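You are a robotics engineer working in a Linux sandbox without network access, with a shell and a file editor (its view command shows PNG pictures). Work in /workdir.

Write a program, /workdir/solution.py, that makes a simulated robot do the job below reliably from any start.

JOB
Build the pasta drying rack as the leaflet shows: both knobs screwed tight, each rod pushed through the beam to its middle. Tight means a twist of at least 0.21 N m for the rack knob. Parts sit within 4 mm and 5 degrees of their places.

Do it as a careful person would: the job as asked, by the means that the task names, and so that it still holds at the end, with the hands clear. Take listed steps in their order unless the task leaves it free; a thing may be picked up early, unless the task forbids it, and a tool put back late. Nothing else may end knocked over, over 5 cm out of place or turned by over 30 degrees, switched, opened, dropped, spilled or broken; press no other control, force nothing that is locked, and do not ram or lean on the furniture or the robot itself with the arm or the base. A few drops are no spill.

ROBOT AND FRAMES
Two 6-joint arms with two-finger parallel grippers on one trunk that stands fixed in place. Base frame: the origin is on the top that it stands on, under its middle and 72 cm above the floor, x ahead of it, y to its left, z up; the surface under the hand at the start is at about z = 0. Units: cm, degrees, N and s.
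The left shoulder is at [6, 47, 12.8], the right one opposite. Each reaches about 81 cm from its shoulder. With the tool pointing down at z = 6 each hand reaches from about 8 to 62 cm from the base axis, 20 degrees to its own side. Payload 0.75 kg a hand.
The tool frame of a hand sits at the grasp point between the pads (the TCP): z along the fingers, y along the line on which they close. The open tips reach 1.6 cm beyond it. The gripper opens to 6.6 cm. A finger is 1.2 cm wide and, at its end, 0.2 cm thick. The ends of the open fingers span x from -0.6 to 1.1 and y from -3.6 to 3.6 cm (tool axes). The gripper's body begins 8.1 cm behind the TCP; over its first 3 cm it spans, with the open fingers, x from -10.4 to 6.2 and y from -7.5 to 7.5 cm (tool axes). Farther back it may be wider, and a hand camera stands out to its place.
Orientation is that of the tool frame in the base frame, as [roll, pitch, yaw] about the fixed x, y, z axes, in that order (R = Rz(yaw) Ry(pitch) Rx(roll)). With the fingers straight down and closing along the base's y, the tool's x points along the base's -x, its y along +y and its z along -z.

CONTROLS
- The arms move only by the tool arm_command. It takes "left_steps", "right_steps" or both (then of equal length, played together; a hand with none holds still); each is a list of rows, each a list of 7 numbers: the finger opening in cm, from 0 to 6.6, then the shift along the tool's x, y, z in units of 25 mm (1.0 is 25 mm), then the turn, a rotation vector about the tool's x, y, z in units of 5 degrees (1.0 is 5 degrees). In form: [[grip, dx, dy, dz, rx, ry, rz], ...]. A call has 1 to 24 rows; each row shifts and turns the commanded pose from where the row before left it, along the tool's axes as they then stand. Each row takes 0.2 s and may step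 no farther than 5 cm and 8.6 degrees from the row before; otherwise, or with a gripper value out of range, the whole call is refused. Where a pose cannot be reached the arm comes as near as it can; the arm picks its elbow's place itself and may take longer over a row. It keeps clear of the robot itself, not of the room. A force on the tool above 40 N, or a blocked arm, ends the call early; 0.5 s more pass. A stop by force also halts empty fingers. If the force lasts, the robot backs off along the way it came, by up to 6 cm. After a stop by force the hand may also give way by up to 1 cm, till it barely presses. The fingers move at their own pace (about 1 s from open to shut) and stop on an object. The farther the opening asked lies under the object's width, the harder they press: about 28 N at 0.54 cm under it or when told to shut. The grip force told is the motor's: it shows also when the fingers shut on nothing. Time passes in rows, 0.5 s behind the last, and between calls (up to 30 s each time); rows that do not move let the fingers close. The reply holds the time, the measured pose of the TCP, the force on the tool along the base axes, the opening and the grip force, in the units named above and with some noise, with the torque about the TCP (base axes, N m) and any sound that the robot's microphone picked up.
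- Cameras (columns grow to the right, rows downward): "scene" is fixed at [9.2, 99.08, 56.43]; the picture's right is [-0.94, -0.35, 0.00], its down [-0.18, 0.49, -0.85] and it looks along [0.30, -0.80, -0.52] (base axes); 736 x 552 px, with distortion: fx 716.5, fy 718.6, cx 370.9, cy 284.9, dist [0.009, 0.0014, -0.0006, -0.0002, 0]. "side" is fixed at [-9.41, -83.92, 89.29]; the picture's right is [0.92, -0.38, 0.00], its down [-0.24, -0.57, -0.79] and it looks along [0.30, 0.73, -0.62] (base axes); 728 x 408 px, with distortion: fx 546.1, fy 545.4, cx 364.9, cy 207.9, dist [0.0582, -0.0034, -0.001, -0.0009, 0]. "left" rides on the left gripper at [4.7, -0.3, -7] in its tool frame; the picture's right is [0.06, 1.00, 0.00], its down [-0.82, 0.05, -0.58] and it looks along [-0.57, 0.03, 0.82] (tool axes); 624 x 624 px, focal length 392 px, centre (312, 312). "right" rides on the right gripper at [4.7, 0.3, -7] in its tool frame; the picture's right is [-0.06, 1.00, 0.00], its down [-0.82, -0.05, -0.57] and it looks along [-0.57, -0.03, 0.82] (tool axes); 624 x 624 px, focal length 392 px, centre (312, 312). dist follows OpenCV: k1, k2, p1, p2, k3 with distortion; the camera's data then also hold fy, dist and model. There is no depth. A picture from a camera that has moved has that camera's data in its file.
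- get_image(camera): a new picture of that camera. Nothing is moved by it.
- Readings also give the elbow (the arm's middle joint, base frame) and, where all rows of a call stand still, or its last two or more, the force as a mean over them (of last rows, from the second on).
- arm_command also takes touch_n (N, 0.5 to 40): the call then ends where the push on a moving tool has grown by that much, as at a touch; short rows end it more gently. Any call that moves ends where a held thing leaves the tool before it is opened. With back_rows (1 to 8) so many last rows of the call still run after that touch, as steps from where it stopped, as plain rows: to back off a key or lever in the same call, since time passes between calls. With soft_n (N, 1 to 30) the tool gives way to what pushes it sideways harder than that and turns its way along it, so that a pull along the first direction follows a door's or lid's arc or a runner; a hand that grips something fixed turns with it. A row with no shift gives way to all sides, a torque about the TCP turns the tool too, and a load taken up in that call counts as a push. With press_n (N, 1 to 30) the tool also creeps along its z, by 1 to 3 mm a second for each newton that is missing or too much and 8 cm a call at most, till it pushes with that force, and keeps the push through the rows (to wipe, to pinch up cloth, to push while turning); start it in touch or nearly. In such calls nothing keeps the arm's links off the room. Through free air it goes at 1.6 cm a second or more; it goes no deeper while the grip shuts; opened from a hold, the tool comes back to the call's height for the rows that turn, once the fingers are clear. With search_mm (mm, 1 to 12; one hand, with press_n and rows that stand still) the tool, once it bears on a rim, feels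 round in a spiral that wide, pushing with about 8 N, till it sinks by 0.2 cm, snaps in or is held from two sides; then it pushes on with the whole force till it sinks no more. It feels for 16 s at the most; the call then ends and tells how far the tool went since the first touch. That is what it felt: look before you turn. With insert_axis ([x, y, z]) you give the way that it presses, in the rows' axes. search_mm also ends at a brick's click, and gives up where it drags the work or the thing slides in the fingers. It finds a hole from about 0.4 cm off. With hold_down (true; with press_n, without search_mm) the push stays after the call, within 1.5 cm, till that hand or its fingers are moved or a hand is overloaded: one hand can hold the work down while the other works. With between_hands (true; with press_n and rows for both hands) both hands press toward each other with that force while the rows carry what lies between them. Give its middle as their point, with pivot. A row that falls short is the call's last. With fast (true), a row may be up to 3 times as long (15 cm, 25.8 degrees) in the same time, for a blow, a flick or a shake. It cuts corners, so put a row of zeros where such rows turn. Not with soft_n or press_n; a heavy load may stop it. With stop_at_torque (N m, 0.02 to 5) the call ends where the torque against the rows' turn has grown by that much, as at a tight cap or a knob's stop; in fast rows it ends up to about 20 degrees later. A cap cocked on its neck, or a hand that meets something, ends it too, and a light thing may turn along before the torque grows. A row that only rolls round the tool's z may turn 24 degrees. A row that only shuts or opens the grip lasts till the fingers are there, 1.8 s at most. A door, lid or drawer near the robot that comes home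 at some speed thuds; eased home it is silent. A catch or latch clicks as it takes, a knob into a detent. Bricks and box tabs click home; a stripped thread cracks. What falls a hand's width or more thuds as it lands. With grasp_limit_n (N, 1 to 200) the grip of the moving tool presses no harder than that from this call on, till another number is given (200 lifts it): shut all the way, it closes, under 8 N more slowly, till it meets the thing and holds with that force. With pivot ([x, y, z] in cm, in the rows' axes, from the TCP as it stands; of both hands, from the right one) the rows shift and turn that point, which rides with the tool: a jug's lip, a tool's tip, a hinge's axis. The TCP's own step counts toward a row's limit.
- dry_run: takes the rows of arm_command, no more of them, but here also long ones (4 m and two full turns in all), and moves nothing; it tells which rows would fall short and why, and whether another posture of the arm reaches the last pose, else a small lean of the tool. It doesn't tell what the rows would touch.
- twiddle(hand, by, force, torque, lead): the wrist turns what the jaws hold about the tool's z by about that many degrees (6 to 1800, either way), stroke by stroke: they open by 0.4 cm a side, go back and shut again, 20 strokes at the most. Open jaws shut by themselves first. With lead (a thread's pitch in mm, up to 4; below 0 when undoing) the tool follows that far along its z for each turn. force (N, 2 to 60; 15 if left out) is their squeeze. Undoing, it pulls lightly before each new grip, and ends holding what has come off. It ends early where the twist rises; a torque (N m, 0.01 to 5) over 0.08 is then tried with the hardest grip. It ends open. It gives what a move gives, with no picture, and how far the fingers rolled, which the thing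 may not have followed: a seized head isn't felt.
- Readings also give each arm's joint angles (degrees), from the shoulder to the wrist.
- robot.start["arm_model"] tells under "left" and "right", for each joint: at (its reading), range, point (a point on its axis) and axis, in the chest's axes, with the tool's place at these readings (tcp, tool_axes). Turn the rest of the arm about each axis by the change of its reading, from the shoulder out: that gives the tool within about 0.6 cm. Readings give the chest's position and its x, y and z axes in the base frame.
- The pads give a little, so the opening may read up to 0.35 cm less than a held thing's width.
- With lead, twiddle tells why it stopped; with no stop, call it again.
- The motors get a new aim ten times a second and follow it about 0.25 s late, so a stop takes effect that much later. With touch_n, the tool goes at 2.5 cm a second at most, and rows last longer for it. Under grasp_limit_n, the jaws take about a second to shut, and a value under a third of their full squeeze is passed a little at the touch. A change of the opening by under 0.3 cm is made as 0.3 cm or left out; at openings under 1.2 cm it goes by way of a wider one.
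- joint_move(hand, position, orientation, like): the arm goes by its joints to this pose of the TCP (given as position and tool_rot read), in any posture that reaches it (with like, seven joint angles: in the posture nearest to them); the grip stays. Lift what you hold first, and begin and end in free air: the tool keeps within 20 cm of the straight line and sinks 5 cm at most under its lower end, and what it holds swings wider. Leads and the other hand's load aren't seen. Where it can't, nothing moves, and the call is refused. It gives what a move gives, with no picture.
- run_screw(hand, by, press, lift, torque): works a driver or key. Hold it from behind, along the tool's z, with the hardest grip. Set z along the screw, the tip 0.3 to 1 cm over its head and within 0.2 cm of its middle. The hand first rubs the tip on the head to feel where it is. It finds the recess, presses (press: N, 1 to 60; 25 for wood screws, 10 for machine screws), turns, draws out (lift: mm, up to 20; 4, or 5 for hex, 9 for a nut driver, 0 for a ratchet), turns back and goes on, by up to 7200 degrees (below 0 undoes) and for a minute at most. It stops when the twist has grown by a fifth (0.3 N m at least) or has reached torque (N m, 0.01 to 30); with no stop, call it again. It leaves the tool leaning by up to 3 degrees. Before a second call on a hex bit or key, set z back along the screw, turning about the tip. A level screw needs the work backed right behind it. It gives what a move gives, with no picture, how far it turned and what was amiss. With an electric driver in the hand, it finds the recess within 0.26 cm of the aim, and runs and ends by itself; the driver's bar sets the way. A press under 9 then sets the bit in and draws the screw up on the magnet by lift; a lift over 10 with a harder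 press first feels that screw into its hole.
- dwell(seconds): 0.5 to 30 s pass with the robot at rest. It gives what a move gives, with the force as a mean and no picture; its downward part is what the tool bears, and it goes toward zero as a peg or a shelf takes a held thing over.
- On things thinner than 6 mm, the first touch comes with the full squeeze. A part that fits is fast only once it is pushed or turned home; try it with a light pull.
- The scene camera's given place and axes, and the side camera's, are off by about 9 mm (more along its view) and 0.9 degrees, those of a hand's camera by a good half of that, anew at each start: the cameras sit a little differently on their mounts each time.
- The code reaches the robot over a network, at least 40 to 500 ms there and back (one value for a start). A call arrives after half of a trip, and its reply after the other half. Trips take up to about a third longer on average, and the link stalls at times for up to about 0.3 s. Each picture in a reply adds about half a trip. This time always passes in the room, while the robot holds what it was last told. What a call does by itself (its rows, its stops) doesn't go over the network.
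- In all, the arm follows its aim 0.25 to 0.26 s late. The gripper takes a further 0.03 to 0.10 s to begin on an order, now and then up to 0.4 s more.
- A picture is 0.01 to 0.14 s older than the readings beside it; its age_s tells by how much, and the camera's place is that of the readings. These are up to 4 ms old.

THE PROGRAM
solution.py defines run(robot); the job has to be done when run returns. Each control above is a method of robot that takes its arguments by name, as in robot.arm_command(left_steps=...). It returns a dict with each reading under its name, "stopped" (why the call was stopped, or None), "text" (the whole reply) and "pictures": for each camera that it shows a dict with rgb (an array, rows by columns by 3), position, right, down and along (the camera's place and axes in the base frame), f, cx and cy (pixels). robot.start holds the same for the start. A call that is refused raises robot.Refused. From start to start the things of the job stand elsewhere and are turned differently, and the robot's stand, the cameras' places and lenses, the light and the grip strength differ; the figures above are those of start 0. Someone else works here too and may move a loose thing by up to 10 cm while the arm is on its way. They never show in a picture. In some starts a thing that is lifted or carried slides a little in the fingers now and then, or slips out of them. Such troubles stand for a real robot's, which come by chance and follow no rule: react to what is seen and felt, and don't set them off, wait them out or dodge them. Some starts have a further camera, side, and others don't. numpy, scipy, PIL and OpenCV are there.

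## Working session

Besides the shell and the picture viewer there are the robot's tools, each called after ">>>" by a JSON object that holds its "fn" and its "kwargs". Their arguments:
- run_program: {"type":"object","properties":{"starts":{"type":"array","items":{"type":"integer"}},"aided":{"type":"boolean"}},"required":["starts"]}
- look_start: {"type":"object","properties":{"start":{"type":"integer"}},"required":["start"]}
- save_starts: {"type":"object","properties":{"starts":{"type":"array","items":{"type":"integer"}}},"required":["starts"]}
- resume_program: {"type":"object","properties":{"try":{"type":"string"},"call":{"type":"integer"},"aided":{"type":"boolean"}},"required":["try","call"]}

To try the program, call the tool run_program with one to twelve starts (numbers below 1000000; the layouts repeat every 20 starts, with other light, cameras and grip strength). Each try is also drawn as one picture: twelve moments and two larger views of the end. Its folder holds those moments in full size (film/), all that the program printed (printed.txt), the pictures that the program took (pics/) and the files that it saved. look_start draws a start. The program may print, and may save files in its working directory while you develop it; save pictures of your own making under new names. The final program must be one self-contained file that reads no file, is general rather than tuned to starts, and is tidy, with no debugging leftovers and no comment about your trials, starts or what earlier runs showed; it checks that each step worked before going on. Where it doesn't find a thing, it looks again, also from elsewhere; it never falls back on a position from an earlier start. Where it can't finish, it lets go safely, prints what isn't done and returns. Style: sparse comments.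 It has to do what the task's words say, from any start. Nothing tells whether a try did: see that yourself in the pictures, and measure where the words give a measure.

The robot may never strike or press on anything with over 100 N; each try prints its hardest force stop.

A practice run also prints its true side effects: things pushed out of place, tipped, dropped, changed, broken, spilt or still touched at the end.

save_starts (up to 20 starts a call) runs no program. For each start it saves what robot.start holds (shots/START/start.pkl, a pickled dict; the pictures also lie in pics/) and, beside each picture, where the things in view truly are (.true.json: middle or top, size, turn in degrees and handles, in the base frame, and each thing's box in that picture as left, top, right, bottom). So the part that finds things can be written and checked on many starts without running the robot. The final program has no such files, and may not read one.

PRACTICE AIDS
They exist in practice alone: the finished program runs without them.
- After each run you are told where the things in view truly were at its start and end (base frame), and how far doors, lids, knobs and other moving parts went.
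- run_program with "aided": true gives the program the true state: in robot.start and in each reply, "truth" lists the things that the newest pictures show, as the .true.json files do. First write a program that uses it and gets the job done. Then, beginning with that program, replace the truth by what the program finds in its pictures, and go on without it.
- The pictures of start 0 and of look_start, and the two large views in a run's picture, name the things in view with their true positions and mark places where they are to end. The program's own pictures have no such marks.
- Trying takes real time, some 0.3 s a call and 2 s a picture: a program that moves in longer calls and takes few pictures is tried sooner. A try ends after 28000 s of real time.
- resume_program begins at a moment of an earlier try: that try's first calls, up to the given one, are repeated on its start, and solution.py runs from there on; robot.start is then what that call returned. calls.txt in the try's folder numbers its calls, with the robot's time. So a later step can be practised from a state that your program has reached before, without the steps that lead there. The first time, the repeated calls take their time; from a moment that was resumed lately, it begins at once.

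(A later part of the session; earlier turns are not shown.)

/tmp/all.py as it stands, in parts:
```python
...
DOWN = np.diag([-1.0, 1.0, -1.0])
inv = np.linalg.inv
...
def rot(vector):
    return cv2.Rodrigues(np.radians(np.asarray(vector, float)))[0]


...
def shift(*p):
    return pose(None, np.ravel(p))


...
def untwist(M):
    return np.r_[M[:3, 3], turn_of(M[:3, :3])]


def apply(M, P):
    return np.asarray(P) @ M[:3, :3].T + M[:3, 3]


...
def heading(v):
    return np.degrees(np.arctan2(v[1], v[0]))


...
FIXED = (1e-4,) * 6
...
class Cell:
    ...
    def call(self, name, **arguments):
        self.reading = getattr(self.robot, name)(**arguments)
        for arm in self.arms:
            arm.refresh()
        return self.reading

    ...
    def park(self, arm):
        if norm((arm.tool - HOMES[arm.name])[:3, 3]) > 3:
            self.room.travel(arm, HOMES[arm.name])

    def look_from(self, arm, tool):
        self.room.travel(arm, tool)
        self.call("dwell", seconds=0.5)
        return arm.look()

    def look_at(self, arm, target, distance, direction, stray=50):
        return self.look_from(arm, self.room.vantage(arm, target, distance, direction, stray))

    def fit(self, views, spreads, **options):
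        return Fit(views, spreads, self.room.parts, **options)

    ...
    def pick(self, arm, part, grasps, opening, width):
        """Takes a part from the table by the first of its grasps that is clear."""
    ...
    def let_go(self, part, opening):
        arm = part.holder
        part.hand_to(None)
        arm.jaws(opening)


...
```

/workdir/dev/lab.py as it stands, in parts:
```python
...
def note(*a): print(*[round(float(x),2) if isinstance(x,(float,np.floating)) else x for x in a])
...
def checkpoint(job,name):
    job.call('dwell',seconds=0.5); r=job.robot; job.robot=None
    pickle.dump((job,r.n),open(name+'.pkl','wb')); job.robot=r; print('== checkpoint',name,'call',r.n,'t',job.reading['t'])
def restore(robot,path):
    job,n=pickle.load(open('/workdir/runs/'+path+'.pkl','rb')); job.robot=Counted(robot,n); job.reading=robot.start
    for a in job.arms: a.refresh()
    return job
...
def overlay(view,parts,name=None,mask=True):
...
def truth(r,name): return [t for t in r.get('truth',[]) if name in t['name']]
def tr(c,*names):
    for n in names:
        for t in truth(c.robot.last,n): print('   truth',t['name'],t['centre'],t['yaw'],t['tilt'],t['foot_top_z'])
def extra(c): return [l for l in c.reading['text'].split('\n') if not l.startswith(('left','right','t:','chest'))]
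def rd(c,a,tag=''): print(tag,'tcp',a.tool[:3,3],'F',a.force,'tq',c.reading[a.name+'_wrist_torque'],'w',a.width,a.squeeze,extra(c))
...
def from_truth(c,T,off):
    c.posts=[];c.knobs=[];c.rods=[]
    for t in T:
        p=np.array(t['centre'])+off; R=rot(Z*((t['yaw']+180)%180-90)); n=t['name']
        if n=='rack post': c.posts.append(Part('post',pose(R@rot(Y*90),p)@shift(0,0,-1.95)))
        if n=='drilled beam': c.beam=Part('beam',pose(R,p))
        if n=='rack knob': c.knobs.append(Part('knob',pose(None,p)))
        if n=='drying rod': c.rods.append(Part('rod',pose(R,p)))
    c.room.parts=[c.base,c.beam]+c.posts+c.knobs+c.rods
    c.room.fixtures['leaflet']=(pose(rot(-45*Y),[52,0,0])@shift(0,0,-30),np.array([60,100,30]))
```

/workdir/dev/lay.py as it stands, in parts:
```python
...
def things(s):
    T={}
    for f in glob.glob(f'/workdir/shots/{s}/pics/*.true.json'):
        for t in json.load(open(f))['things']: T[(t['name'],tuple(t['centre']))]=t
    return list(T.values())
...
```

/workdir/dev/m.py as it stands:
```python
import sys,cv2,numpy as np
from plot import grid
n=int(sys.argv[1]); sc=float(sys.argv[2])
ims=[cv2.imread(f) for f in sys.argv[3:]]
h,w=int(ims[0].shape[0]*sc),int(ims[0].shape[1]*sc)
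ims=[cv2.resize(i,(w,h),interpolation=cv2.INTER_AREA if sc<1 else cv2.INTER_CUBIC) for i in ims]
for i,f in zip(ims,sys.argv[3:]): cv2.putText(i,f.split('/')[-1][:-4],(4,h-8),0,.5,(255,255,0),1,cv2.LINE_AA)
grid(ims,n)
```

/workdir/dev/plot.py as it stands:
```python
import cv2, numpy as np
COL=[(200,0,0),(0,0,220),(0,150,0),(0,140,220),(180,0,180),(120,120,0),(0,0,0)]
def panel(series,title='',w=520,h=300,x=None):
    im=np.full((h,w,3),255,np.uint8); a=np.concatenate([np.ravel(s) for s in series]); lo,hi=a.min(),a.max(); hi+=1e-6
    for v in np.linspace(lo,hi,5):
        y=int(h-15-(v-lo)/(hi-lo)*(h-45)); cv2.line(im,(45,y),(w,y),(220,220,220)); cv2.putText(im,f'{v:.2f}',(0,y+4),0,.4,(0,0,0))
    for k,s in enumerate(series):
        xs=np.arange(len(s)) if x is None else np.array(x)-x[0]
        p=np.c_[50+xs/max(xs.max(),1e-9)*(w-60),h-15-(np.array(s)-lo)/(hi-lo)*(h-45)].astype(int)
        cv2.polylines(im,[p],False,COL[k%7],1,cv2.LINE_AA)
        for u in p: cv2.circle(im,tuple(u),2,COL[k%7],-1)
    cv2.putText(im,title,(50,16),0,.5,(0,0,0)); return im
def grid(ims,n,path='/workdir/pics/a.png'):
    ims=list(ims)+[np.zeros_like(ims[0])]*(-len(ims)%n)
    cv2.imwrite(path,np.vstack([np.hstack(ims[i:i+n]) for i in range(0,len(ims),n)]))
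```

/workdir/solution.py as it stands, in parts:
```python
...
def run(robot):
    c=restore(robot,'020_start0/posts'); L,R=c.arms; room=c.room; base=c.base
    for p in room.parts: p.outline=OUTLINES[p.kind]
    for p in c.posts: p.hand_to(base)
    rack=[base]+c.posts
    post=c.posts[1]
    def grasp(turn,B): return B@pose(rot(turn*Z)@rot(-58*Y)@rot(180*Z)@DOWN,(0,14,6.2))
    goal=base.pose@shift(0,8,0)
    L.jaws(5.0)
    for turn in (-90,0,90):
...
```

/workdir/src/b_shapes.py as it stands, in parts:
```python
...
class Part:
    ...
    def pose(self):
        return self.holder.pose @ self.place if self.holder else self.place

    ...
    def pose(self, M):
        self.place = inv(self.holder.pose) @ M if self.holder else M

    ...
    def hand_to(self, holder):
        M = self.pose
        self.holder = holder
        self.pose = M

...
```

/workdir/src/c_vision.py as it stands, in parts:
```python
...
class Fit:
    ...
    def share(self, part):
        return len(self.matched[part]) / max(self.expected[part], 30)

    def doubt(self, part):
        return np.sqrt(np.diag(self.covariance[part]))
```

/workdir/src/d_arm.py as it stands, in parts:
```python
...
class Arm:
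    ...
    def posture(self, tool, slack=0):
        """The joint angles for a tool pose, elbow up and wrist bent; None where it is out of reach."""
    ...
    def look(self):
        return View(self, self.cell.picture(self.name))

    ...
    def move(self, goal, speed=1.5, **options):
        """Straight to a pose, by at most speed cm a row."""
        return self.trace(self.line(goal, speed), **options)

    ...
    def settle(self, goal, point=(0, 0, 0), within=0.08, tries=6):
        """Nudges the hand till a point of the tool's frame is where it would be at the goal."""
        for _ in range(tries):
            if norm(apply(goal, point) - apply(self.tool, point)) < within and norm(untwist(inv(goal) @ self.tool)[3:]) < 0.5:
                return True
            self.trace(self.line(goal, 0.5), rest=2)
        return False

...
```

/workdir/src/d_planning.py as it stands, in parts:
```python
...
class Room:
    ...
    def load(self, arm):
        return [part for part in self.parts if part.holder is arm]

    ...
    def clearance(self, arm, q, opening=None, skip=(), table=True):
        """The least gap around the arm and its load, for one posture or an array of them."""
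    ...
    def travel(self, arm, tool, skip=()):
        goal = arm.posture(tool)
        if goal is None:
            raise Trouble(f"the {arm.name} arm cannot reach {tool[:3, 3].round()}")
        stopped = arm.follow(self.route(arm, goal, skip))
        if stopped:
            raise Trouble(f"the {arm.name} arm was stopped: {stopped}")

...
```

```bash
cd /workdir; python dev/m.py 2 0.8 runs/021_start0/a0.png runs/021_start0/a1.png; cat > dev/t14.py <<'E'
import sys; sys.path.insert(0,'/workdir/dev')
from lab import *
c,n=pickle.load(open('/workdir/runs/021_start0/slid.pkl','rb')); L=c.left; room=c.room; beam=c.beam
print(beam.pose)
for s in (-1,1):
  for lean in (20,10,0):
    for roll in (0,10,20):
        g=pose(rot(heading(s*beam.pose[:3,1])*Z)@rot(roll*s*X)@rot(-lean*Y)@DOWN,(*beam.pose[:2,3],2.1)); q=L.posture(g)
        print(s,lean,roll,q, q is not None and [round(room.clearance(L,q,5.5,[beam]+sk,False),1) for sk in ([],['leaflet'],c.posts+['leaflet'])])
E
python dev/t14.py
```

```text
[[ 1.    0.02  0.   49.2 ]
 [-0.02  1.    0.   23.47]
 [ 0.    0.    1.    1.4 ]
 [ 0.    0.    0.    1.  ]]
-1 20 0 [-21.03  30.37  89.17 -22.93  55.58  82.25] [np.float64(0.2), np.float64(3.8), np.float64(3.8)]
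-1 20 10 [-19.73  35.96  79.7  -23.79  68.87  79.07] [np.float64(0.0), np.float64(3.8), np.float64(4.6)]
-1 20 20 [-18.63  42.44  69.43 -25.31  81.91  75.51] [np.float64(-1.0), np.float64(2.8), np.float64(5.1)]
-1 10 0 [-24.83  31.7   84.87 -10.59  59.79  71.22] [np.float64(0.2), np.float64(3.8), np.float64(3.8)]
-1 10 10 [-23.27  37.71  74.66 -13.6   73.53  71.4 ] [np.float64(0.1), np.float64(4.6), np.float64(4.6)]
-1 10 20 [-21.94  44.79  63.28 -16.43  87.31  70.3 ] [np.float64(-0.8), np.float64(3.4), np.float64(5.1)]
-1 0 0 [-28.53  34.13  79.89   0.    65.98  62.47] [np.float64(0.2), np.float64(3.7), np.float64(3.7)]
-1 0 10 [-26.77  40.41  69.07  -4.4   79.57  65.37] [np.float64(0.1), np.float64(4.5), np.float64(4.5)]
-1 0 20 [-25.25  48.01  56.61  -8.09  93.7   66.53] [np.float64(-0.7), np.float64(4.3), np.float64(5.1)]
1 20 0 [ -35.13   41.94   68.06   16.62   81.89 -128.21] [np.float64(0.2), np.float64(2.9), np.float64(3.3)]
1 20 10 [ -33.24   48.42   56.39   11.7    94.21 -121.57] [np.float64(0.0), np.float64(4.1), np.float64(4.1)]
1 20 20 [ -31.58   57.06   41.33    7.94  108.49 -116.29] [np.float64(-0.9), np.float64(4.8), np.float64(4.8)]
1 10 0 [ -31.99   37.58   74.27    8.93   73.53 -123.93] [np.float64(0.2), np.float64(3.5), np.float64(3.5)]
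1 10 10 [ -30.12   44.     62.98    3.93   86.58 -118.94] [np.float64(0.1), np.float64(4.4), np.float64(4.4)]
1 10 20 [ -28.49   52.08   49.35   -0.08  100.83 -115.72] [np.float64(-0.8), np.float64(4.9), np.float64(4.9)]
1 0 0 [ -28.53   34.13   79.89    0.     65.98 -117.53] [np.float64(0.2), np.float64(3.7), np.float64(3.7)]
1 0 10 [ -26.77   40.41   69.07   -4.4    79.57 -114.63] [np.float64(0.1), np.float64(4.5), np.float64(4.5)]
1 0 20 [ -25.25   48.01   56.61   -8.09   93.7  -113.47] [np.float64(-0.7), np.float64(4.3), np.float64(5.0)]
```

View /workdir/pics/a.png

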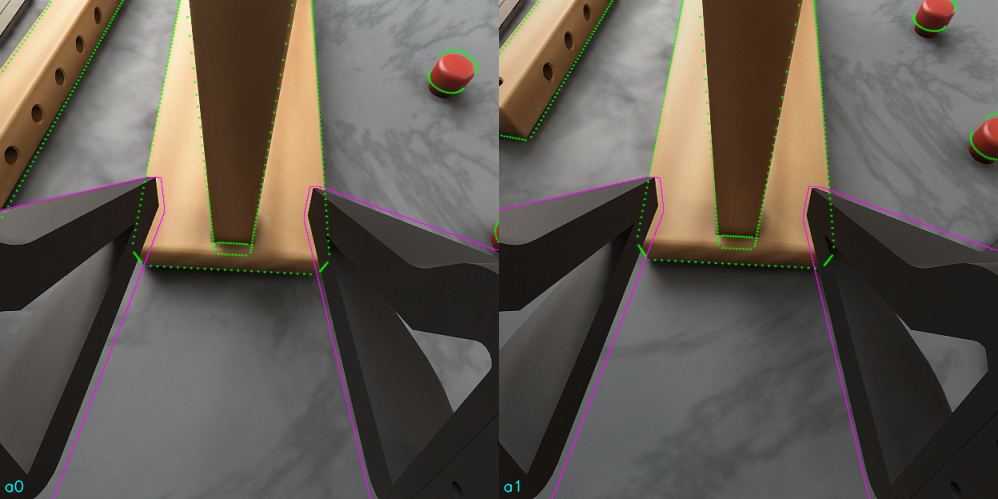

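```bash
cd /workdir; cat > dev/t15.py <<'E'
import sys; sys.path.insert(0,'/workdir/dev')
from lay import *
for s in range(20):
    T=things(s); b=[t for t in T if t['name']=='drilled beam'][0]
    mx=b['centre'][0]+1.4+16*abs(np.cos(np.radians(b['yaw'])))
    print(s,b['centre'],b['yaw'],round(mx,1),[(t['centre'],t['size'],t['yaw'],t['tilt']) for t in T if 'leaflet' in t['name']])
print({t['name']:t['size'] for s in range(20) for t in things(s)})
E
python dev/t15.py; python dev/m.py 4 0.55 shots/{0,1,6,8,12,14,15,16,17,18,9,11}/pics/000_scene.png
```

```text
0 [48.3, 23.4, 1.4] -91.0 50.0 []
1 [47.6, 35.5, 1.4] -92.0 49.6 []
2 [45.9, 9.3, 1.4] -94.0 48.4 [([64.1, 19.8, 11.8], [42.0, 23.5, 23.6], -88.0, 0)]
3 [45.9, 9.9, 1.4] -86.0 48.4 [([63.3, 9.7, 11.8], [42.0, 23.5, 23.6], -91.0, 0)]
4 [46.5, 13.3, 1.4] -85.0 49.3 [([64.0, 10.3, 11.8], [42.0, 23.5, 23.6], -86.0, 0)]
5 [43.8, 16.1, 1.4] 84.0 46.9 [([62.8, 11.8, 11.8], [42.0, 23.5, 23.6], -94.0, 0)]
6 [45.6, 23.8, 1.4] 89.0 47.3 []
7 [44.0, 13.8, 1.4] -90.0 45.4 [([62.6, 8.6, 11.8], [42.0, 23.5, 23.6], -94.0, 0)]
8 [45.5, 22.0, 1.4] -89.0 47.2 []
9 [48.3, 6.0, 1.4] -93.0 50.5 [([65.1, 13.0, 11.8], [42.0, 23.5, 23.6], -88.0, 0)]
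10 [42.5, 15.0, 1.4] -99.0 46.4 [([64.9, 10.2, 11.8], [42.0, 23.5, 23.6], -91.0, 0)]
11 [44.6, 8.7, 1.4] -82.0 48.2 [([63.8, 14.1, 11.8], [42.0, 23.5, 23.6], -96.0, 0)]
12 [41.4, 22.9, 1.4] -92.0 43.4 []
13 [44.6, 16.0, 1.4] -83.0 47.9 [([63.7, 7.9, 11.8], [42.0, 23.5, 23.6], -92.0, 0)]
14 [46.0, 16.8, 1.4] -93.0 48.2 []
15 [47.1, 19.0, 1.4] -84.0 50.2 []
16 [45.7, 14.3, 1.4] -91.0 47.4 []
17 [46.5, 15.9, 1.4] -96.0 49.6 []
18 [45.1, 33.5, 1.4] -90.0 46.5 []
19 [44.0, 15.5, 1.4] 93.0 46.2 [([62.5, 16.7, 11.8], [42.0, 23.5, 23.6], -90.0, 0)]
{'drying rack base': [32.0, 11.0, 2.6], 'drilled beam': [32.0, 2.8, 2.8], 'rack post': [2.2, 2.2, 25.9], 'drying rod': [1.0, 24.0, 1.0], 'rack knob': [3.0, 3.0, 2.4], 'rod rest': [27.0, 17.4, 1.9], 'press barrel': [5.4, 5.4, 9.5], 'bronze pasta die': [3.8, 3.8, 1.6], 'pasta press stand': [17.0, 14.0, 11.0], 'spindle holder': [6.0, 6.0, 3.6], 'press handle': [14.0, 2.2, 1.9], 'drying rack leaflet': [42.0, 23.5, 23.6], 'pasta dough': [3.5, 3.5, 5.0]}
```

View /workdir/pics/a.png

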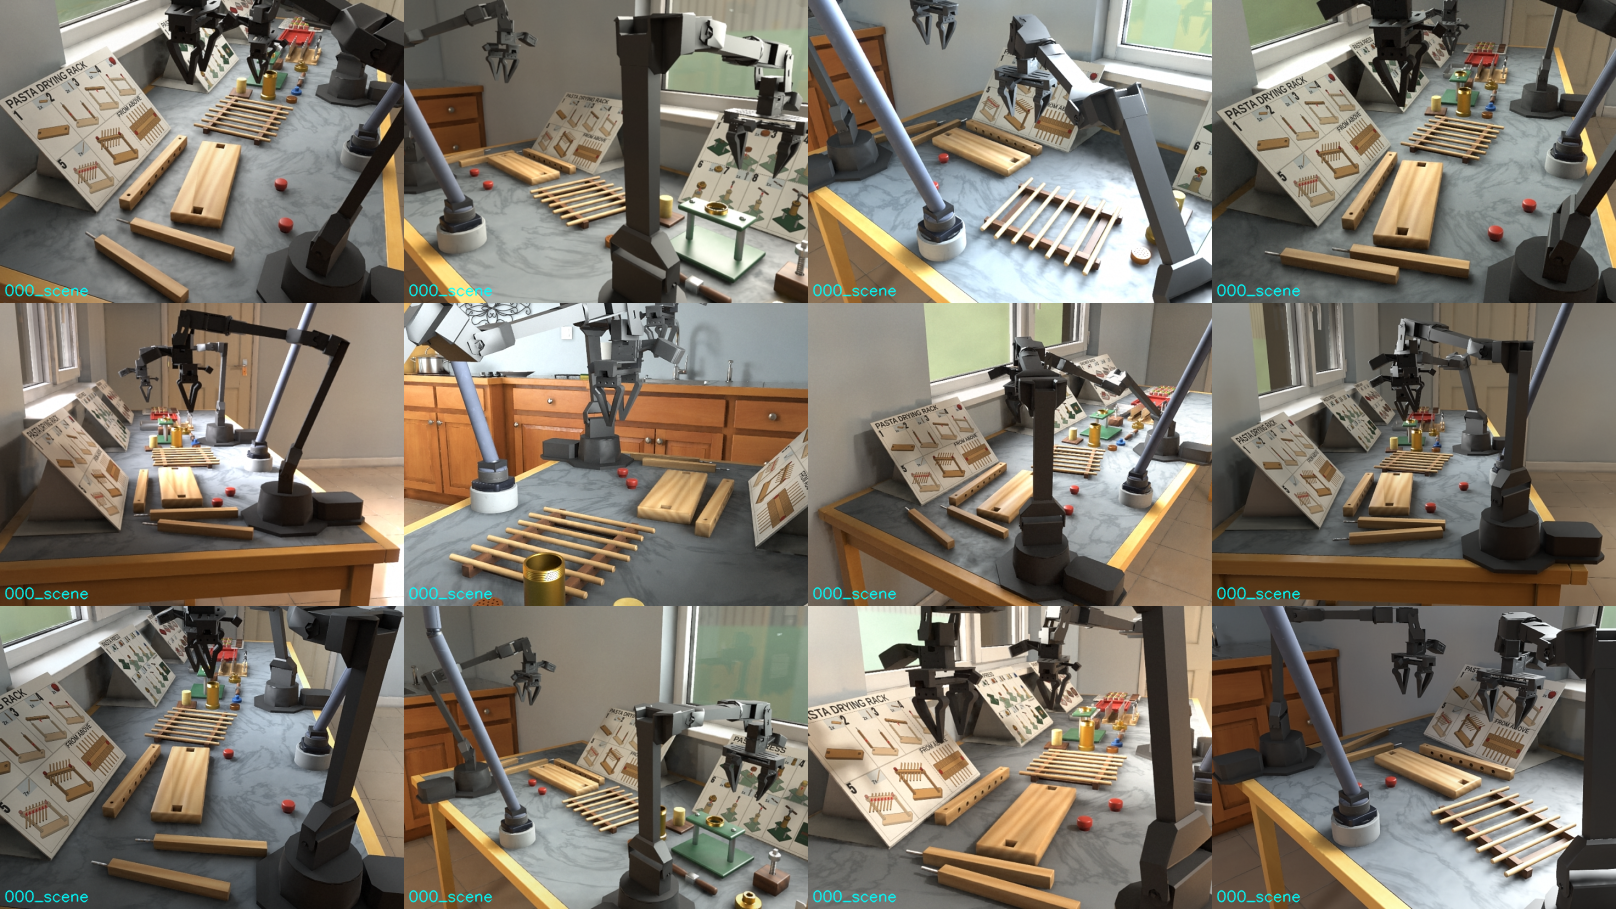

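```bash
cd /workdir; sed -i 's/pose(rot(-45\*Y),\[52,0,0\])/pose(rot(-45*Y),[c.beam.pose[0,3]+5,0,0])/' dev/lab.py; python - <<'E'
s=open('solution.py').read()
a=s.index("    c=restore"); b=s.index("    beam=c.beam")
s=s[:a]+"""    c=restore(robot,'021_start0/slid'); L,R=c.arms; room=c.room; base=c.base; rack=[base]+c.posts
    room.fixtures['leaflet']=(pose(rot(-45*Y),[c.beam.pose[0,3]+5,0,0])@shift(0,0,-30),np.array([60,100,30]))
"""+s[b:]
open('solution.py','w').write(s)
E
```

```text
(no output)
```

>>> {"fn": "resume_program", "kwargs": {"try": "021_start0", "call": 82, "aided": true}}

```text
start 0: the program ran to its end; ended at 204 s after 35 calls; force stops 0; side effects: dr beam is still touched; picture: runs/022_start0/film.png
truly, at the start (base frame, cm): drying rack base middle [34.4, 22.9, 1.3], turned -83.0 degrees; drilled beam middle [48.3, 23.4, 1.4], turned -91.0 degrees; rack post middle [39.4, 53.5, 1.1], turned -108.0 degrees; rack post middle [35.2, 44.5, 1.1], turned -93.0 degrees; drying rod middle [36.2, -1.1, 1.7], turned -94.0 degrees; drying rod middle [35.2, -5.0, 1.7], turned -94.0 degrees; drying rod middle [35.4, -9.1, 1.7], turned -94.0 degrees; drying rod middle [35.5, -13.1, 1.7], turned -94.0 degrees; drying rod middle [34.5, -17.0, 1.7], turned -94.0 degrees; drying rod middle [34.4, -21.0, 1.7], turned -94.0 degrees; drying rod middle [33.5, -25.0, 1.7], turned -94.0 degrees; rack knob middle [17.8, 19.3, 1.2], turned 52.0 degrees; rack knob middle [14.2, 33.3, 1.2], turned 30.0 degrees; rod rest middle [35.0, -13.1, 1.0], turned -94.0 degrees; press barrel middle [32.0, -34.5, 4.8], turned -90.0 degrees; bronze pasta die middle [23.5, -34.0, 0.8], turned 0.0 degrees
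truly, at the end (base frame, cm): drying rack base middle [33.3, 30.1, 1.3], turned -83.0 degrees; drilled beam middle [33.3, 30.4, 26.3], turned -83.0 degrees; rack post middle [31.6, 44.1, 13.5], turned -173.0 degrees; rack post middle [35.1, 16.3, 13.5], turned -83.0 degrees; drying rod middle [36.2, -1.1, 1.7], turned -94.0 degrees; drying rod middle [35.2, -5.0, 1.7], turned -94.0 degrees; drying rod middle [35.4, -9.1, 1.7], turned -94.0 degrees; drying rod middle [35.5, -13.1, 1.7], turned -94.0 degrees; drying rod middle [34.5, -17.0, 1.7], turned -94.0 degrees; drying rod middle [34.4, -21.0, 1.7], turned -94.0 degrees; drying rod middle [33.5, -25.0, 1.7], turned -94.0 degrees; rack knob middle [17.8, 19.3, 1.2], turned 52.0 degrees; rack knob middle [14.2, 33.3, 1.2], turned 30.0 degrees; press barrel middle [32.0, -34.5, 4.8], turned -90.0 degrees; bronze pasta die middle [23.5, -34.0, 0.8], turned 0.0 degrees; pasta dough middle [42.0, -34.0, 3.5], turned 0.0 degrees
beam tcp [49.19 23.51  1.94] F [-2.7  0.5  1.4] tq [-0.12, -0.02, 0.0] w 2.76 28.1 []
   truth drilled beam [48.3, 23.4, 1.4] -91.0 0 [0.0, 2.8]
in hand 0.78 [-0.11 -0.27 -0.02 -0.06  0.51  0.24] [0.01 0.22 0.02 0.15 0.31 0.05]
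   truth drilled beam [29.3, 30.0, 29.7] -83.0 0 [28.2, 31.1]
  model [29.17 29.81 29.66] 97.2
   truth drilled beam [27.0, 49.8, 29.7] -83.0 1 [27.9, 31.5]
  model [26.84 49.6  29.6 ] 97.2
   truth drilled beam [34.9, 50.8, 29.5] -83.0 1 [28.0, 31.1]
  model [34.75 50.64 29.44] 97.24
   truth drilled beam [37.3, 30.8, 29.9] -83.0 1 [28.4, 31.4]
  model [37.18 30.6  29.85] 96.82
fit [('base', np.float64(0.16)), ('post', np.float64(0.12)), ('post', 0.83)] [ 0.02  0.03  0.02  0.03 -0.27 -0.03]
== checkpoint hover call 110 t 192.6
0.4 [ 0.11 -0.07  0.45 -0.08 -0.19  0.01] [0.5 0.1 1. ]
0 [ 0.04 -0.05  0.02 -0.01  0.19  0.12] [ 2.8 -0.2  0.2]
-0.3 [-0.03 -0.02 -0.34  0.09  0.36 -0.06] [ 4.4 -1.   0.9]
-0.6 [ 0.03 -0.04 -0.66  0.04  0.25 -0.07] [ 2.7 -0.6  0.6]
-1 [ 0.09 -0.06 -0.96  0.01  0.17  0.04] [ 3.2 -0.4  0.4]
-1.5 [ 0.05 -0.01 -1.55  0.14  0.35  0.04] [ 4.3 -0.8  0. ]
   truth drilled beam [33.3, 30.4, 26.3] -83.0 0 [24.9, 27.8]
   truth rack post [31.6, 44.1, 13.5] -173.0 0 [0.5, 26.4]
   truth rack post [35.1, 16.3, 13.5] -83.0 1 [0.5, 26.4]
```

```bash
cd /workdir; python dev/m.py 3 0.8 runs/022_start0/{a2,b0,b1,b2,b3,a3}.png
```

```text
(no output)
```

View /workdir/pics/a.png

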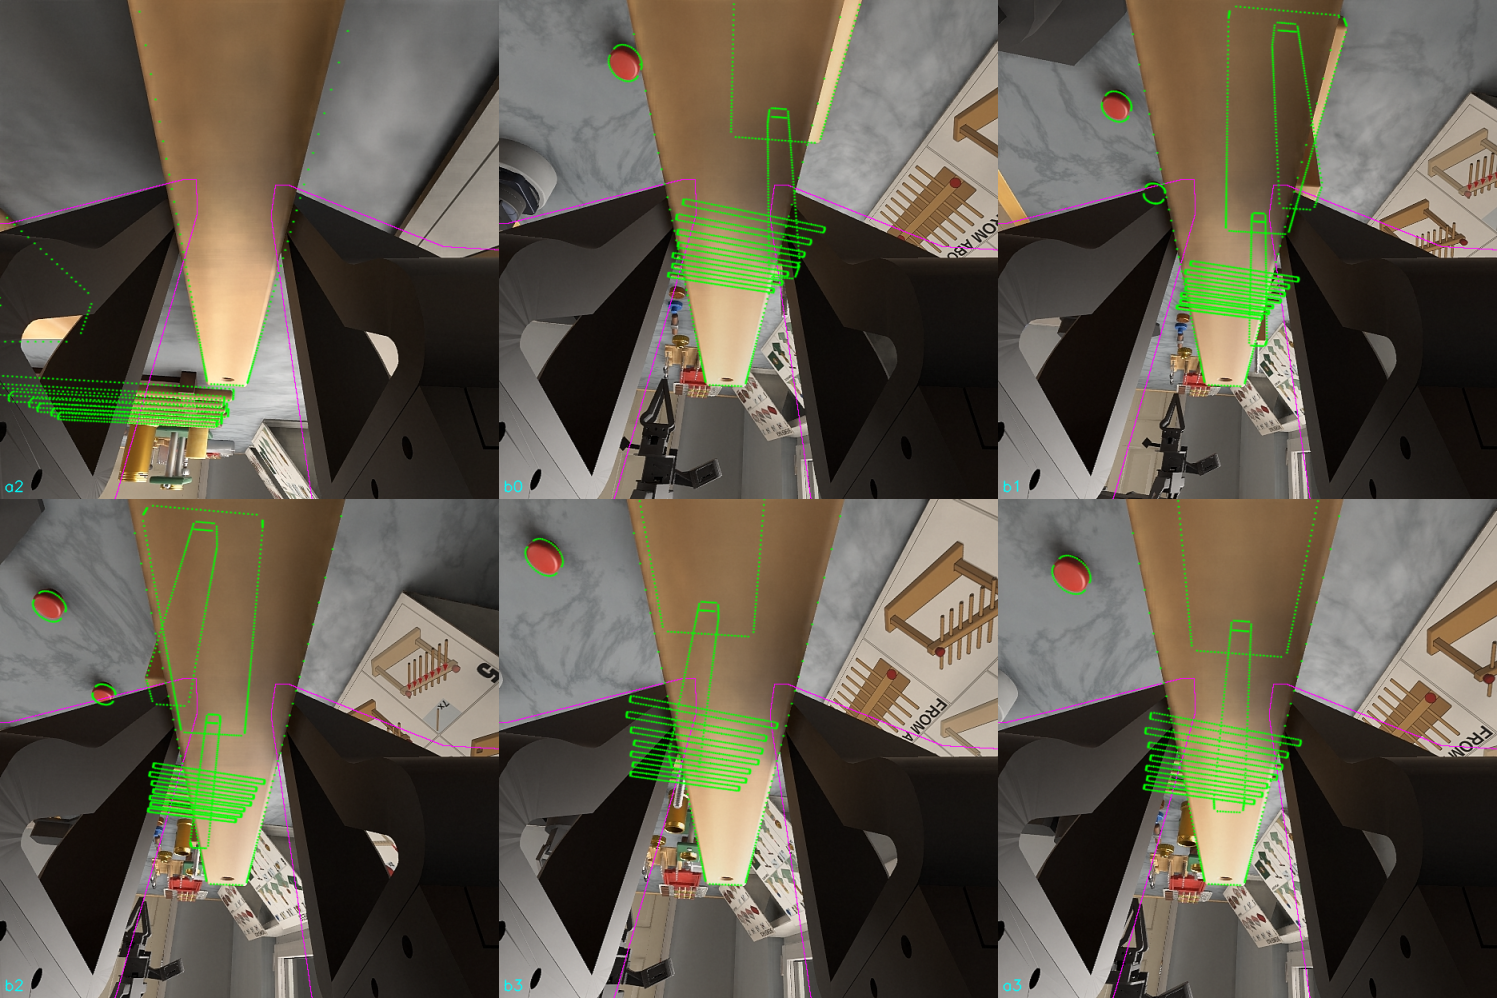

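```bash
cd /workdir; cat > solution.py <<'E'
import sys; sys.path.insert(0,'/workdir/dev')
from lab import *
def run(robot):
    c=restore(robot,'022_start0/hover'); L,R=c.arms; room=c.room; base=c.base; rack=[base]+c.posts; beam=c.beam
    def holding(*o): return base.pose@shift(o)@shift(0,0,26.4+1.4-1.3)@inv(beam.place)
    for k,(t,d,dr) in enumerate([((0,-8,24),24,(1,.5,-.2)),((0,-12,24),18,(.35,1,-.25))]):
        v=c.look_at(R,apply(base.pose,t),d,base.pose[:3,:3]@dr,25); overlay(v,room.parts,f'r{k}.png'); pickle.dump(v.rgb,open(f'r{k}.pkl','wb'))
        note(v.pose[:3,3])
    c.park(R)
    for z in (.4,-.3,-1,-2,-3,-3.7):
        L.move(holding(0,-.2,z),0.15,free=z>0); note(z,untwist(inv(base.pose@shift(0,0,26.5))@beam.pose),L.force)
    c.let_go(beam,5.0); beam.pose=base.pose@shift(0,0,22.6); beam.hand_to(base); rack.append(beam)
    L.move(L.tool@shift(-6*Z)); L.look(); tr(c,'beam','post')
    knob=c.knobs[0]
    def grasps(k):
        for yaw in (0,30,-30,60,-60,90,-90): yield pose(rot(yaw*Z)@DOWN,(*k.pose[:2,3],2.3))
    c.pick(L,knob,grasps,5.0,2.95); rd(c,L,'knob'); note(knob.place[:3,3])
    L.move(shift(8*Z)@L.tool,rest=2); p0=knob.place
    v=L.look(); f=c.fit([v],{knob:(.3,.3,.3,2,2,.01)},camera=FIXED); note('in hand',f.share(knob),knob.place[:3,3],knob.place[:3,2],f.doubt(knob)); overlay(v,room.parts,'a0.png')
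    def over(yaw,*o): return base.pose@shift(0,-14,25.1+1.2)@shift(o)@pose(rot(yaw*Z)@DOWN)@shift(-knob.place[:3,3])
    vs=[]
    for k,yaw in enumerate((90,0)):
        v=c.look_from(L,over(yaw,0,0,3)); vs.append(v); overlay(v,room.parts,f'a{k+1}.png')
    b0=base.pose
    f=c.fit(vs,{base:(.3,.3,.2,.2,.2,1)}); note('fit',[(p.kind,round(f.share(p),2)) for p in rack],untwist(inv(b0)@base.pose))
    room.travel(L,over(90,0,0,1.5)); g=over(90,0,0,.4); L.move(g,.3); L.settle(g); note(L.joints); L.look(); tr(c,'knob','post')
    checkpoint(c,'knob')
    for z in (0,-.2,-.4,-.6):
        L.move(over(90,0,0,z),.1,free=False); note(z,apply(inv(base.pose@shift(0,-14,26.3)),knob.pose[:3,3]),L.force)
    L.look(); tr(c,'knob','post')
    for k in range(3):
        r=c.call('twiddle',hand='left',by=[360,1800,1800][k],lead=1.0,torque=0.3); rd(c,L,'tw'); note(r['t'],L.joints)
        v=L.look(); overlay(v,[],f'b{k}.png'); tr(c,'knob','post','base')
E
```

```text
(no output)
```

>>> {"fn": "resume_program", "kwargs": {"try": "022_start0", "call": 110, "aided": true}}

```text
start 0: the program ran to its end; ended at 428 s after 52 calls; force stops 0; side effects: none; picture: runs/023_start0/film.png
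truly, at the start (base frame, cm): drying rack base middle [34.4, 22.9, 1.3], turned -83.0 degrees; drilled beam middle [48.3, 23.4, 1.4], turned -91.0 degrees; rack post middle [39.4, 53.5, 1.1], turned -108.0 degrees; rack post middle [35.2, 44.5, 1.1], turned -93.0 degrees; drying rod middle [36.2, -1.1, 1.7], turned -94.0 degrees; drying rod middle [35.2, -5.0, 1.7], turned -94.0 degrees; drying rod middle [35.4, -9.1, 1.7], turned -94.0 degrees; drying rod middle [35.5, -13.1, 1.7], turned -94.0 degrees; drying rod middle [34.5, -17.0, 1.7], turned -94.0 degrees; drying rod middle [34.4, -21.0, 1.7], turned -94.0 degrees; drying rod middle [33.5, -25.0, 1.7], turned -94.0 degrees; rack knob middle [17.8, 19.3, 1.2], turned 52.0 degrees; rack knob middle [14.2, 33.3, 1.2], turned 30.0 degrees; rod rest middle [35.0, -13.1, 1.0], turned -94.0 degrees; press barrel middle [32.0, -34.5, 4.8], turned -90.0 degrees; bronze pasta die middle [23.5, -34.0, 0.8], turned 0.0 degrees
truly, at the end (base frame, cm): drying rack base middle [33.3, 30.1, 1.3], turned -83.0 degrees; drilled beam middle [33.3, 30.2, 23.9], turned -83.0 degrees; rack post middle [31.6, 44.0, 13.5], turned -173.0 degrees; rack post middle [35.1, 16.2, 13.5], turned -83.0 degrees; drying rod middle [36.2, -1.1, 1.7], turned -94.0 degrees; drying rod middle [35.2, -5.0, 1.7], turned -94.0 degrees; drying rod middle [35.4, -9.1, 1.7], turned -94.0 degrees; drying rod middle [35.5, -13.1, 1.7], turned -94.0 degrees; drying rod middle [34.5, -17.0, 1.7], turned -94.0 degrees; drying rod middle [34.4, -21.0, 1.7], turned -94.0 degrees; drying rod middle [33.5, -25.0, 1.7], turned -94.0 degrees; rack knob middle [35.1, 16.2, 26.8], turned -176.0 degrees; rack knob middle [14.2, 33.3, 1.2], turned 30.0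 degrees; press barrel middle [32.0, -34.5, 4.8], turned -90.0 degrees; bronze pasta die middle [23.5, -34.0, 0.8], turned 0.0 degrees; pasta dough middle [42.0, -34.0, 3.5], turned 0.0 degrees
.5] -173.0 0 [0.5, 26.4]
   truth rack post [35.1, 16.2, 13.5] -83.0 0 [0.5, 26.4]
knob tcp [18.69 19.3   2.14] F [1.4 0.3 8.6] tq [0.05, 0.09, 0.0] w 2.87 27.7 []
[ 0.04 -0.01  0.95]
in hand 1.0 [-0.07 -0.03  1.37] [-0.01  0.   -1.  ] [0.02 0.01 0.03 1.84 1.8  0.01]
fit [('base', np.float64(0.96)), ('post', 0.0), ('post', 0.0), ('beam', np.float64(0.41))] [ 0.07  0.03 -0.07  0.13  0.09 -0.07]
[ -45.82   16.37   55.25    0.13  108.09 -142.63]
   truth rack knob [35.0, 16.1, 28.4] 149.0 0 [27.2, 29.6]
   truth rack knob [14.2, 33.3, 1.2] 30.0 0 [0.0, 2.4]
   truth rack post [31.6, 44.0, 13.5] -173.0 0 [0.5, 26.4]
   truth rack post [35.1, 16.2, 13.5] -83.0 0 [0.5, 26.4]
== checkpoint knob call 151 t 269.6
0 [-0.03 -0.05  0.39] [ 3.9 -4.6  3.3]
-0.2 [-0.03 -0.07 -0.07] [ 2.7 -4.5  1.6]
-0.4 [ 0.04  0.   -0.43] [-0.4  1.5 -1. ]
-0.6 [ 0.03  0.01 -0.48] [ 4.2 -5.5  3.5]
   truth rack knob [35.1, 16.1, 27.5] 149.0 1 [26.3, 28.7]
   truth rack knob [14.2, 33.3, 1.2] 30.0 0 [0.0, 2.4]
   truth rack post [31.6, 44.0, 13.5] -173.0 0 [0.5, 26.4]
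   truth rack post [35.1, 16.2, 13.5] -83.0 0 [0.5, 26.4]
tw tcp [35.86 16.38 28.01] F [-1.4  2.2 -1.6] tq [0.01, 0.03, -0.01] w 4.44 0.0 ['fingers rolled: 360.0', 'strokes: 3']
295.5 [-45.97  14.93  60.14   0.66 104.19 124.27]
   truth rack knob [35.1, 16.3, 27.1] 149.0 0 [25.9, 28.2]
   truth rack knob [14.2, 33.3, 1.2] 30.0 0 [0.0, 2.4]
   truth rack post [31.6, 44.0, 13.5] -173.0 0 [0.5, 26.4]
   truth rack post [35.1, 16.3, 13.5] -84.0 0 [0.5, 26.4]
   truth drying rack base [33.3, 30.1, 1.3] -83.0 0 [0.0, 2.6]
tw tcp [35.73 16.4  27.8 ] F [-1.7  2.4 -3.1] tq [0.06, 0.0, 0.0] w 6.61 0.1 ['fingers rolled: 740.0', 'strokes: 5']
357.1 [-45.94  14.97  60.48   0.36 104.31 142.49]
   truth rack knob [35.1, 16.2, 26.8] 131.0 0 [25.7, 28.0]
   truth rack knob [14.2, 33.3, 1.2] 30.0 0 [0.0, 2.4]
   truth rack post [31.6, 44.0, 13.5] -173.0 0 [0.5, 26.4]
   truth rack post [35.1, 16.2, 13.5] -83.0 0 [0.5, 26.4]
   truth drying rack base [33.3, 30.1, 1.3] -83.0 0 [0.0, 2.6]
tw tcp [35.67 16.11 27.33] F [-0.6 -0.5 -1.1] tq [-0.02, -0.1, 0.06] w 6.61 0.1 ['fingers rolled: 311.0', 'strokes: 4']
428.1 [-46.24  16.03  59.86   0.3  105.01 173.07]
   truth rack knob [35.1, 16.2, 26.8] -176.0 0 [25.6, 27.9]
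   truth rack knob [14.2, 33.3, 1.2] 30.0 0 [0.0, 2.4]
   truth rack post [31.6, 44.0, 13.5] -173.0 0 [0.5, 26.4]
   truth rack post [35.1, 16.2, 13.5] -83.0 0 [0.5, 26.4]
   truth drying rack base [33.3, 30.1, 1.3] -83.0 0 [0.0, 2.6]
```

```bash
cd /workdir; head -14 runs/023_start0/printed.txt; tail -8 runs/023_start0/calls.txt; python dev/m.py 3 0.8 runs/023_start0/{r0,r1,a0,a1,a2,b2}.png
```

```text
[15.31  9.21 29.08]
[32.01  1.14 29.65]
0.4 [ 0.16 -0.21  0.43 -0.08 -0.23  0.22] [0.7 0.2 0.4]
-0.3 [-0.   -0.26 -0.24 -0.    0.25 -0.17] [ 3.2 -1.   1. ]
-1 [-0.07 -0.22 -1.01  0.1   0.34 -0.31] [ 3.9 -1.8 -0.5]
-2 [-0.03 -0.23 -1.97  0.12  0.33 -0.19] [ 3.3 -0.5  1.3]
-3 [ 0.01 -0.34 -3.04 -0.02  0.33 -0.28] [ 3.4 -2.1 -0.3]
-3.7 [ 0.01 -0.33 -3.6  -0.03  0.31 -0.02] [ 4.3 -1.1  2.3]
   truth drilled beam [33.3, 30.2, 23.9] -83.0 0 [22.5, 25.3]
   truth rack post [31.6, 44.0, 13.5] -173.0 0 [0.5, 26.4]
   truth rack post [35.1, 16.2, 13.5] -83.0 0 [0.5, 26.4]
knob tcp [18.69 19.3   2.14] F [1.4 0.3 8.6] tq [0.05, 0.09, 0.0] w 2.87 27.7 []
[ 0.04 -0.01  0.95]
in hand 1.0 [-0.07 -0.03  1.37] [-0.01  0.   -1.  ] [0.02 0.01 0.03 1.84 1.8  0.01]
155 275.9 s arm_command
156 276.1 s get_image
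157 295.5 s twiddle
158 295.7 s get_image
159 357.1 s twiddle
160 357.3 s get_image
161 428.1 s twiddle
162 428.2 s get_image
```

View /workdir/pics/a.png

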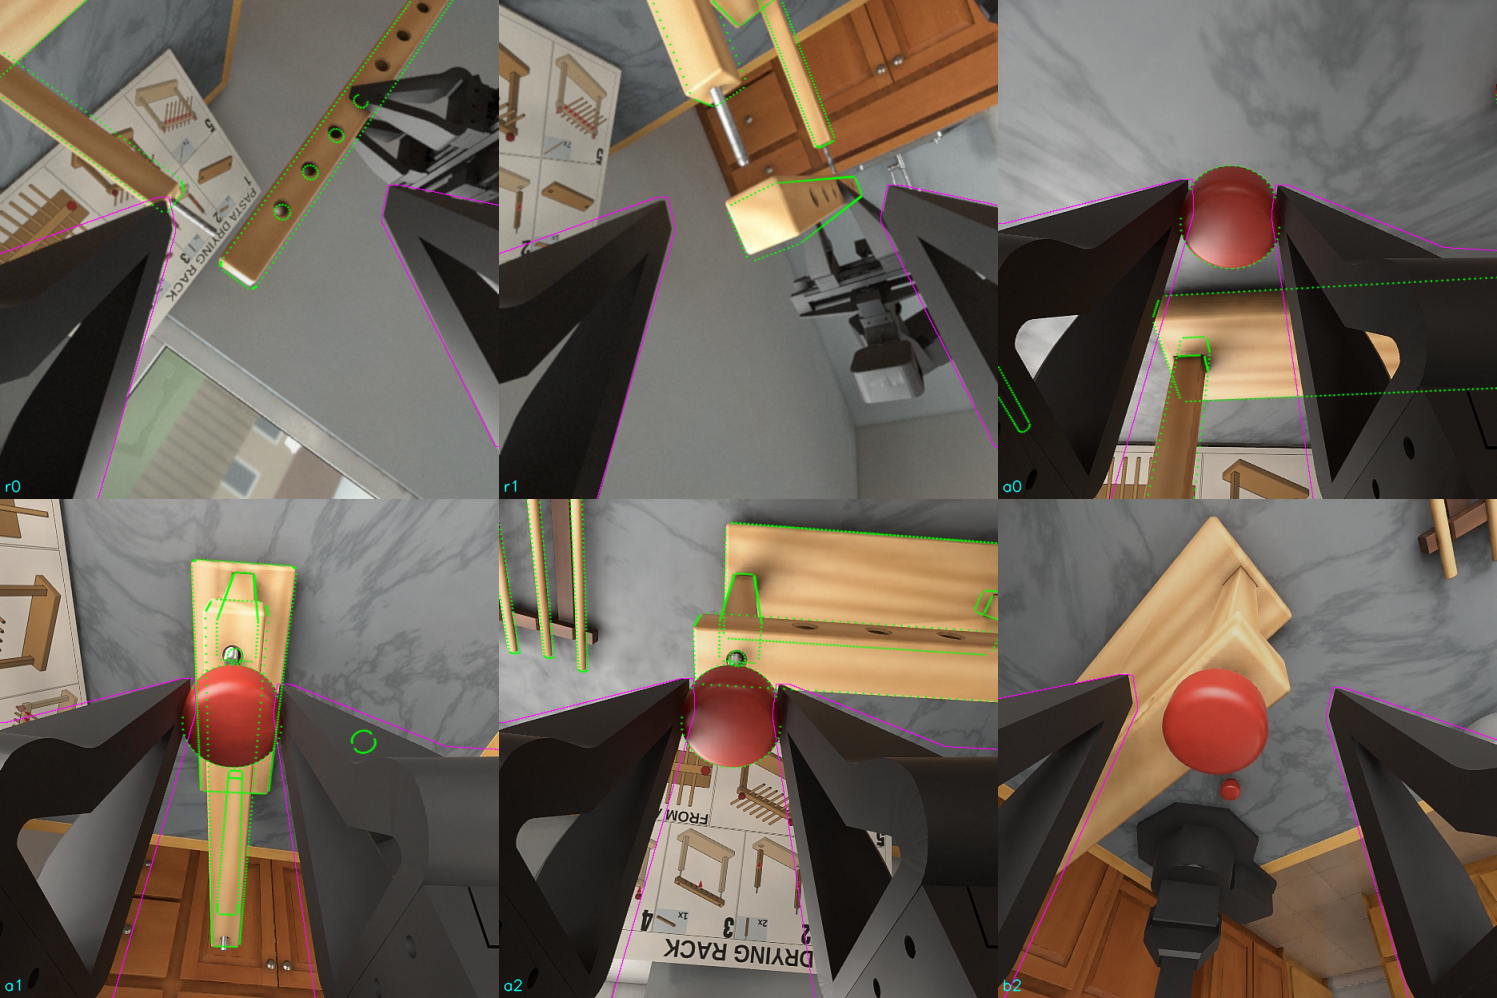

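```bash
cd /workdir; cat > solution.py <<'E'
import sys; sys.path.insert(0,'/workdir/dev')
from lab import *
def run(robot):
    c=restore(robot,'023_start0/knob'); L,R=c.arms; room=c.room; base=c.base; beam=c.beam; knob=c.knobs[0]
    def t():
        L.look()
        for x in truth(c.robot.last,'knob'):
            if x['centre'][2]>9: print('    truth',x['centre'],x['yaw'],x['tilt'],x['foot_top_z'])
    t()
    for k,kw in enumerate([dict(by=360,lead=1.0),dict(by=720,lead=1.0),dict(by=720,lead=1.0),dict(by=720,lead=1.0),dict(by=720,lead=1.0),dict(by=720,lead=1.0,torque=.3)]):
        r=c.call('twiddle',hand='left',**kw); print(kw,r['t'],L.tool[:3,3],L.force,r['left_wrist_torque'],L.width,extra(c))
        if k==0: print(r['text'],{k:v for k,v in r.items() if not k.startswith(('left','right','text'))})
        t()
E
```

```text
(no output)
```

>>> {"fn": "resume_program", "kwargs": {"try": "023_start0", "call": 156, "aided": true}}

```text
start 0: the program ran to its end; ended at 620 s after 13 calls; force stops 0; side effects: none; picture: runs/024_start0/film.png
truly, at the start (base frame, cm): drying rack base middle [34.4, 22.9, 1.3], turned -83.0 degrees; drilled beam middle [48.3, 23.4, 1.4], turned -91.0 degrees; rack post middle [39.4, 53.5, 1.1], turned -108.0 degrees; rack post middle [35.2, 44.5, 1.1], turned -93.0 degrees; drying rod middle [36.2, -1.1, 1.7], turned -94.0 degrees; drying rod middle [35.2, -5.0, 1.7], turned -94.0 degrees; drying rod middle [35.4, -9.1, 1.7], turned -94.0 degrees; drying rod middle [35.5, -13.1, 1.7], turned -94.0 degrees; drying rod middle [34.5, -17.0, 1.7], turned -94.0 degrees; drying rod middle [34.4, -21.0, 1.7], turned -94.0 degrees; drying rod middle [33.5, -25.0, 1.7], turned -94.0 degrees; rack knob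 middle [17.8, 19.3, 1.2], turned 52.0 degrees; rack knob middle [14.2, 33.3, 1.2], turned 30.0 degrees; rod rest middle [35.0, -13.1, 1.0], turned -94.0 degrees; press barrel middle [32.0, -34.5, 4.8], turned -90.0 degrees; bronze pasta die middle [23.5, -34.0, 0.8], turned 0.0 degrees
truly, at the end (base frame, cm): drying rack base middle [34.7, 30.5, 1.3], turned -88.0 degrees; drilled beam middle [34.8, 30.5, 23.9], turned -88.0 degrees; rack post middle [34.2, 44.4, 13.5], turned -178.0 degrees; rack post middle [35.2, 16.5, 13.5], turned -87.0 degrees; drying rod middle [36.2, -1.1, 1.7], turned -94.0 degrees; drying rod middle [35.2, -5.0, 1.7], turned -94.0 degrees; drying rod middle [35.4, -9.1, 1.7], turned -94.0 degrees; drying rod middle [35.5, -13.1, 1.7], turned -94.0 degrees; drying rod middle [34.5, -17.0, 1.7], turned -94.0 degrees; drying rod middle [34.4, -21.0, 1.7], turned -94.0 degrees; drying rod middle [33.5, -25.0, 1.7], turned -94.0 degrees; rack knob middle [35.2, 16.5, 26.5], turned -130.0 degrees; rack knob middle [14.2, 33.3, 1.2], turned 30.0 degrees; press barrel middle [32.0, -34.5, 4.8], turned -90.0 degrees; bronze pasta die middle [23.5, -34.0, 0.8], turned 0.0 degrees; pasta dough middle [42.0, -34.0, 3.5], turned 0.0 degrees
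: -94.0, 'tilt': 11, 'foot_top_z': [1.1, 2.3]}, {'name': 'drying rod', 'centre': [35.5, -13.1, 1.7], 'size': [1.0, 24.0, 1.0], 'yaw': -94.0, 'tilt': 11, 'foot_top_z': [1.1, 2.3]}, {'name': 'drying rod', 'centre': [34.5, -17.0, 1.7], 'size': [1.0, 24.0, 1.0], 'yaw': -94.0, 'tilt': 11, 'foot_top_z': [1.1, 2.3]}, {'name': 'drying rod', 'centre': [34.4, -21.0, 1.7], 'size': [1.0, 24.0, 1.0], 'yaw': -94.0, 'tilt': 11, 'foot_top_z': [1.1, 2.3]}, {'name': 'drying rod', 'centre': [33.5, -25.0, 1.7], 'size': [1.0, 24.0, 1.0], 'yaw': -94.0, 'tilt': 11, 'foot_top_z': [1.1, 2.3]}, {'name': 'rack knob', 'centre': [35.1, 16.2, 27.1], 'size': [3.0, 3.0, 2.4], 'yaw': 145.0, 'tilt': 0, 'foot_top_z': [25.9, 28.2]}, {'name': 'rack knob', 'centre': [14.2, 33.3, 1.2], 'size': [3.0, 3.0, 2.4], 'yaw': 30.0, 'tilt': 0, 'foot_top_z': [0.0, 2.4]}, {'name': 'press barrel', 'centre': [32.0, -34.5, 4.8], 'size': [5.4, 5.4, 9.5], 'yaw': -90.0, 'tilt': 0, 'foot_top_z': [0.0, 9.5]}, {'name': 'bronze pasta die', 'centre': [23.5, -34.0, 0.8], 'size': [3.8, 3.8, 1.6], 'yaw': 0.0, 'tilt': 0, 'foot_top_z': [0.0, 1.6]}, {'name': 'pasta dough', 'centre': [42.0, -34.0, 3.5], 'size': [3.5, 3.5, 5.0], 'yaw': 0.0, 'tilt': 0, 'foot_top_z': [1.0, 6.0]}], 'pictures': {}}
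    truth [35.1, 16.2, 27.1] 145.0 0 [25.9, 28.2]
{'by': 720, 'lead': 1.0} 372.2 [35.57 16.43 27.55] [ 2.1 -0.5  0.6] [0.01, -0.1, 0.0] 6.61 ['fingers rolled: 561.0', 'strokes: 5']
    truth [35.1, 16.2, 26.9] -53.0 0 [25.7, 28.1]
{'by': 720, 'lead': 1.0} 440.5 [36.06 16.21 28.13] [-0.2 -0.8  0.8] [0.04, 0.09, 0.0] 6.61 ['fingers rolled: 350.0', 'strokes: 6']
    truth [35.1, 16.2, 26.8] -36.0 0 [25.6, 28.0]
{'by': 720, 'lead': 1.0} 501.9 [35.9  16.21 27.93] [-1.4  1.  -3. ] [-0.04, -0.07, 0.02] 6.54 ['fingers rolled: 720.0', 'strokes: 5']
    truth [35.1, 16.2, 26.6] -27.0 0 [25.4, 27.8]
STOPPED twiddle it turns too hard, or the strokes slip, at about 0.70 N m
{'by': 720, 'lead': 1.0} 605.9 [35.93 16.19 25.98] [-0.7  1.6 -1.3] [-0.06, -0.02, -0.01] 6.61 ['fingers rolled: 460.0', 'strokes: 6', 'stopped: it turns too hard, or the strokes slip, at about 0.70 N m']
    truth [35.2, 16.5, 26.5] -130.0 0 [25.3, 27.7]
STOPPED twiddle the twist at the wrist rose to the torque asked for
{'by': 720, 'lead': 1.0, 'torque': 0.3} 619.7 [35.94 16.12 25.95] [ 0.3 -2.   0.8] [0.02, 0.05, 0.03] 4.44 ['fingers rolled: 0.0', 'strokes: 2', 'stopped: the twist at the wrist rose to the torque asked for']
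    truth [35.2, 16.5, 26.5] -130.0 0 [25.3, 27.7]
```

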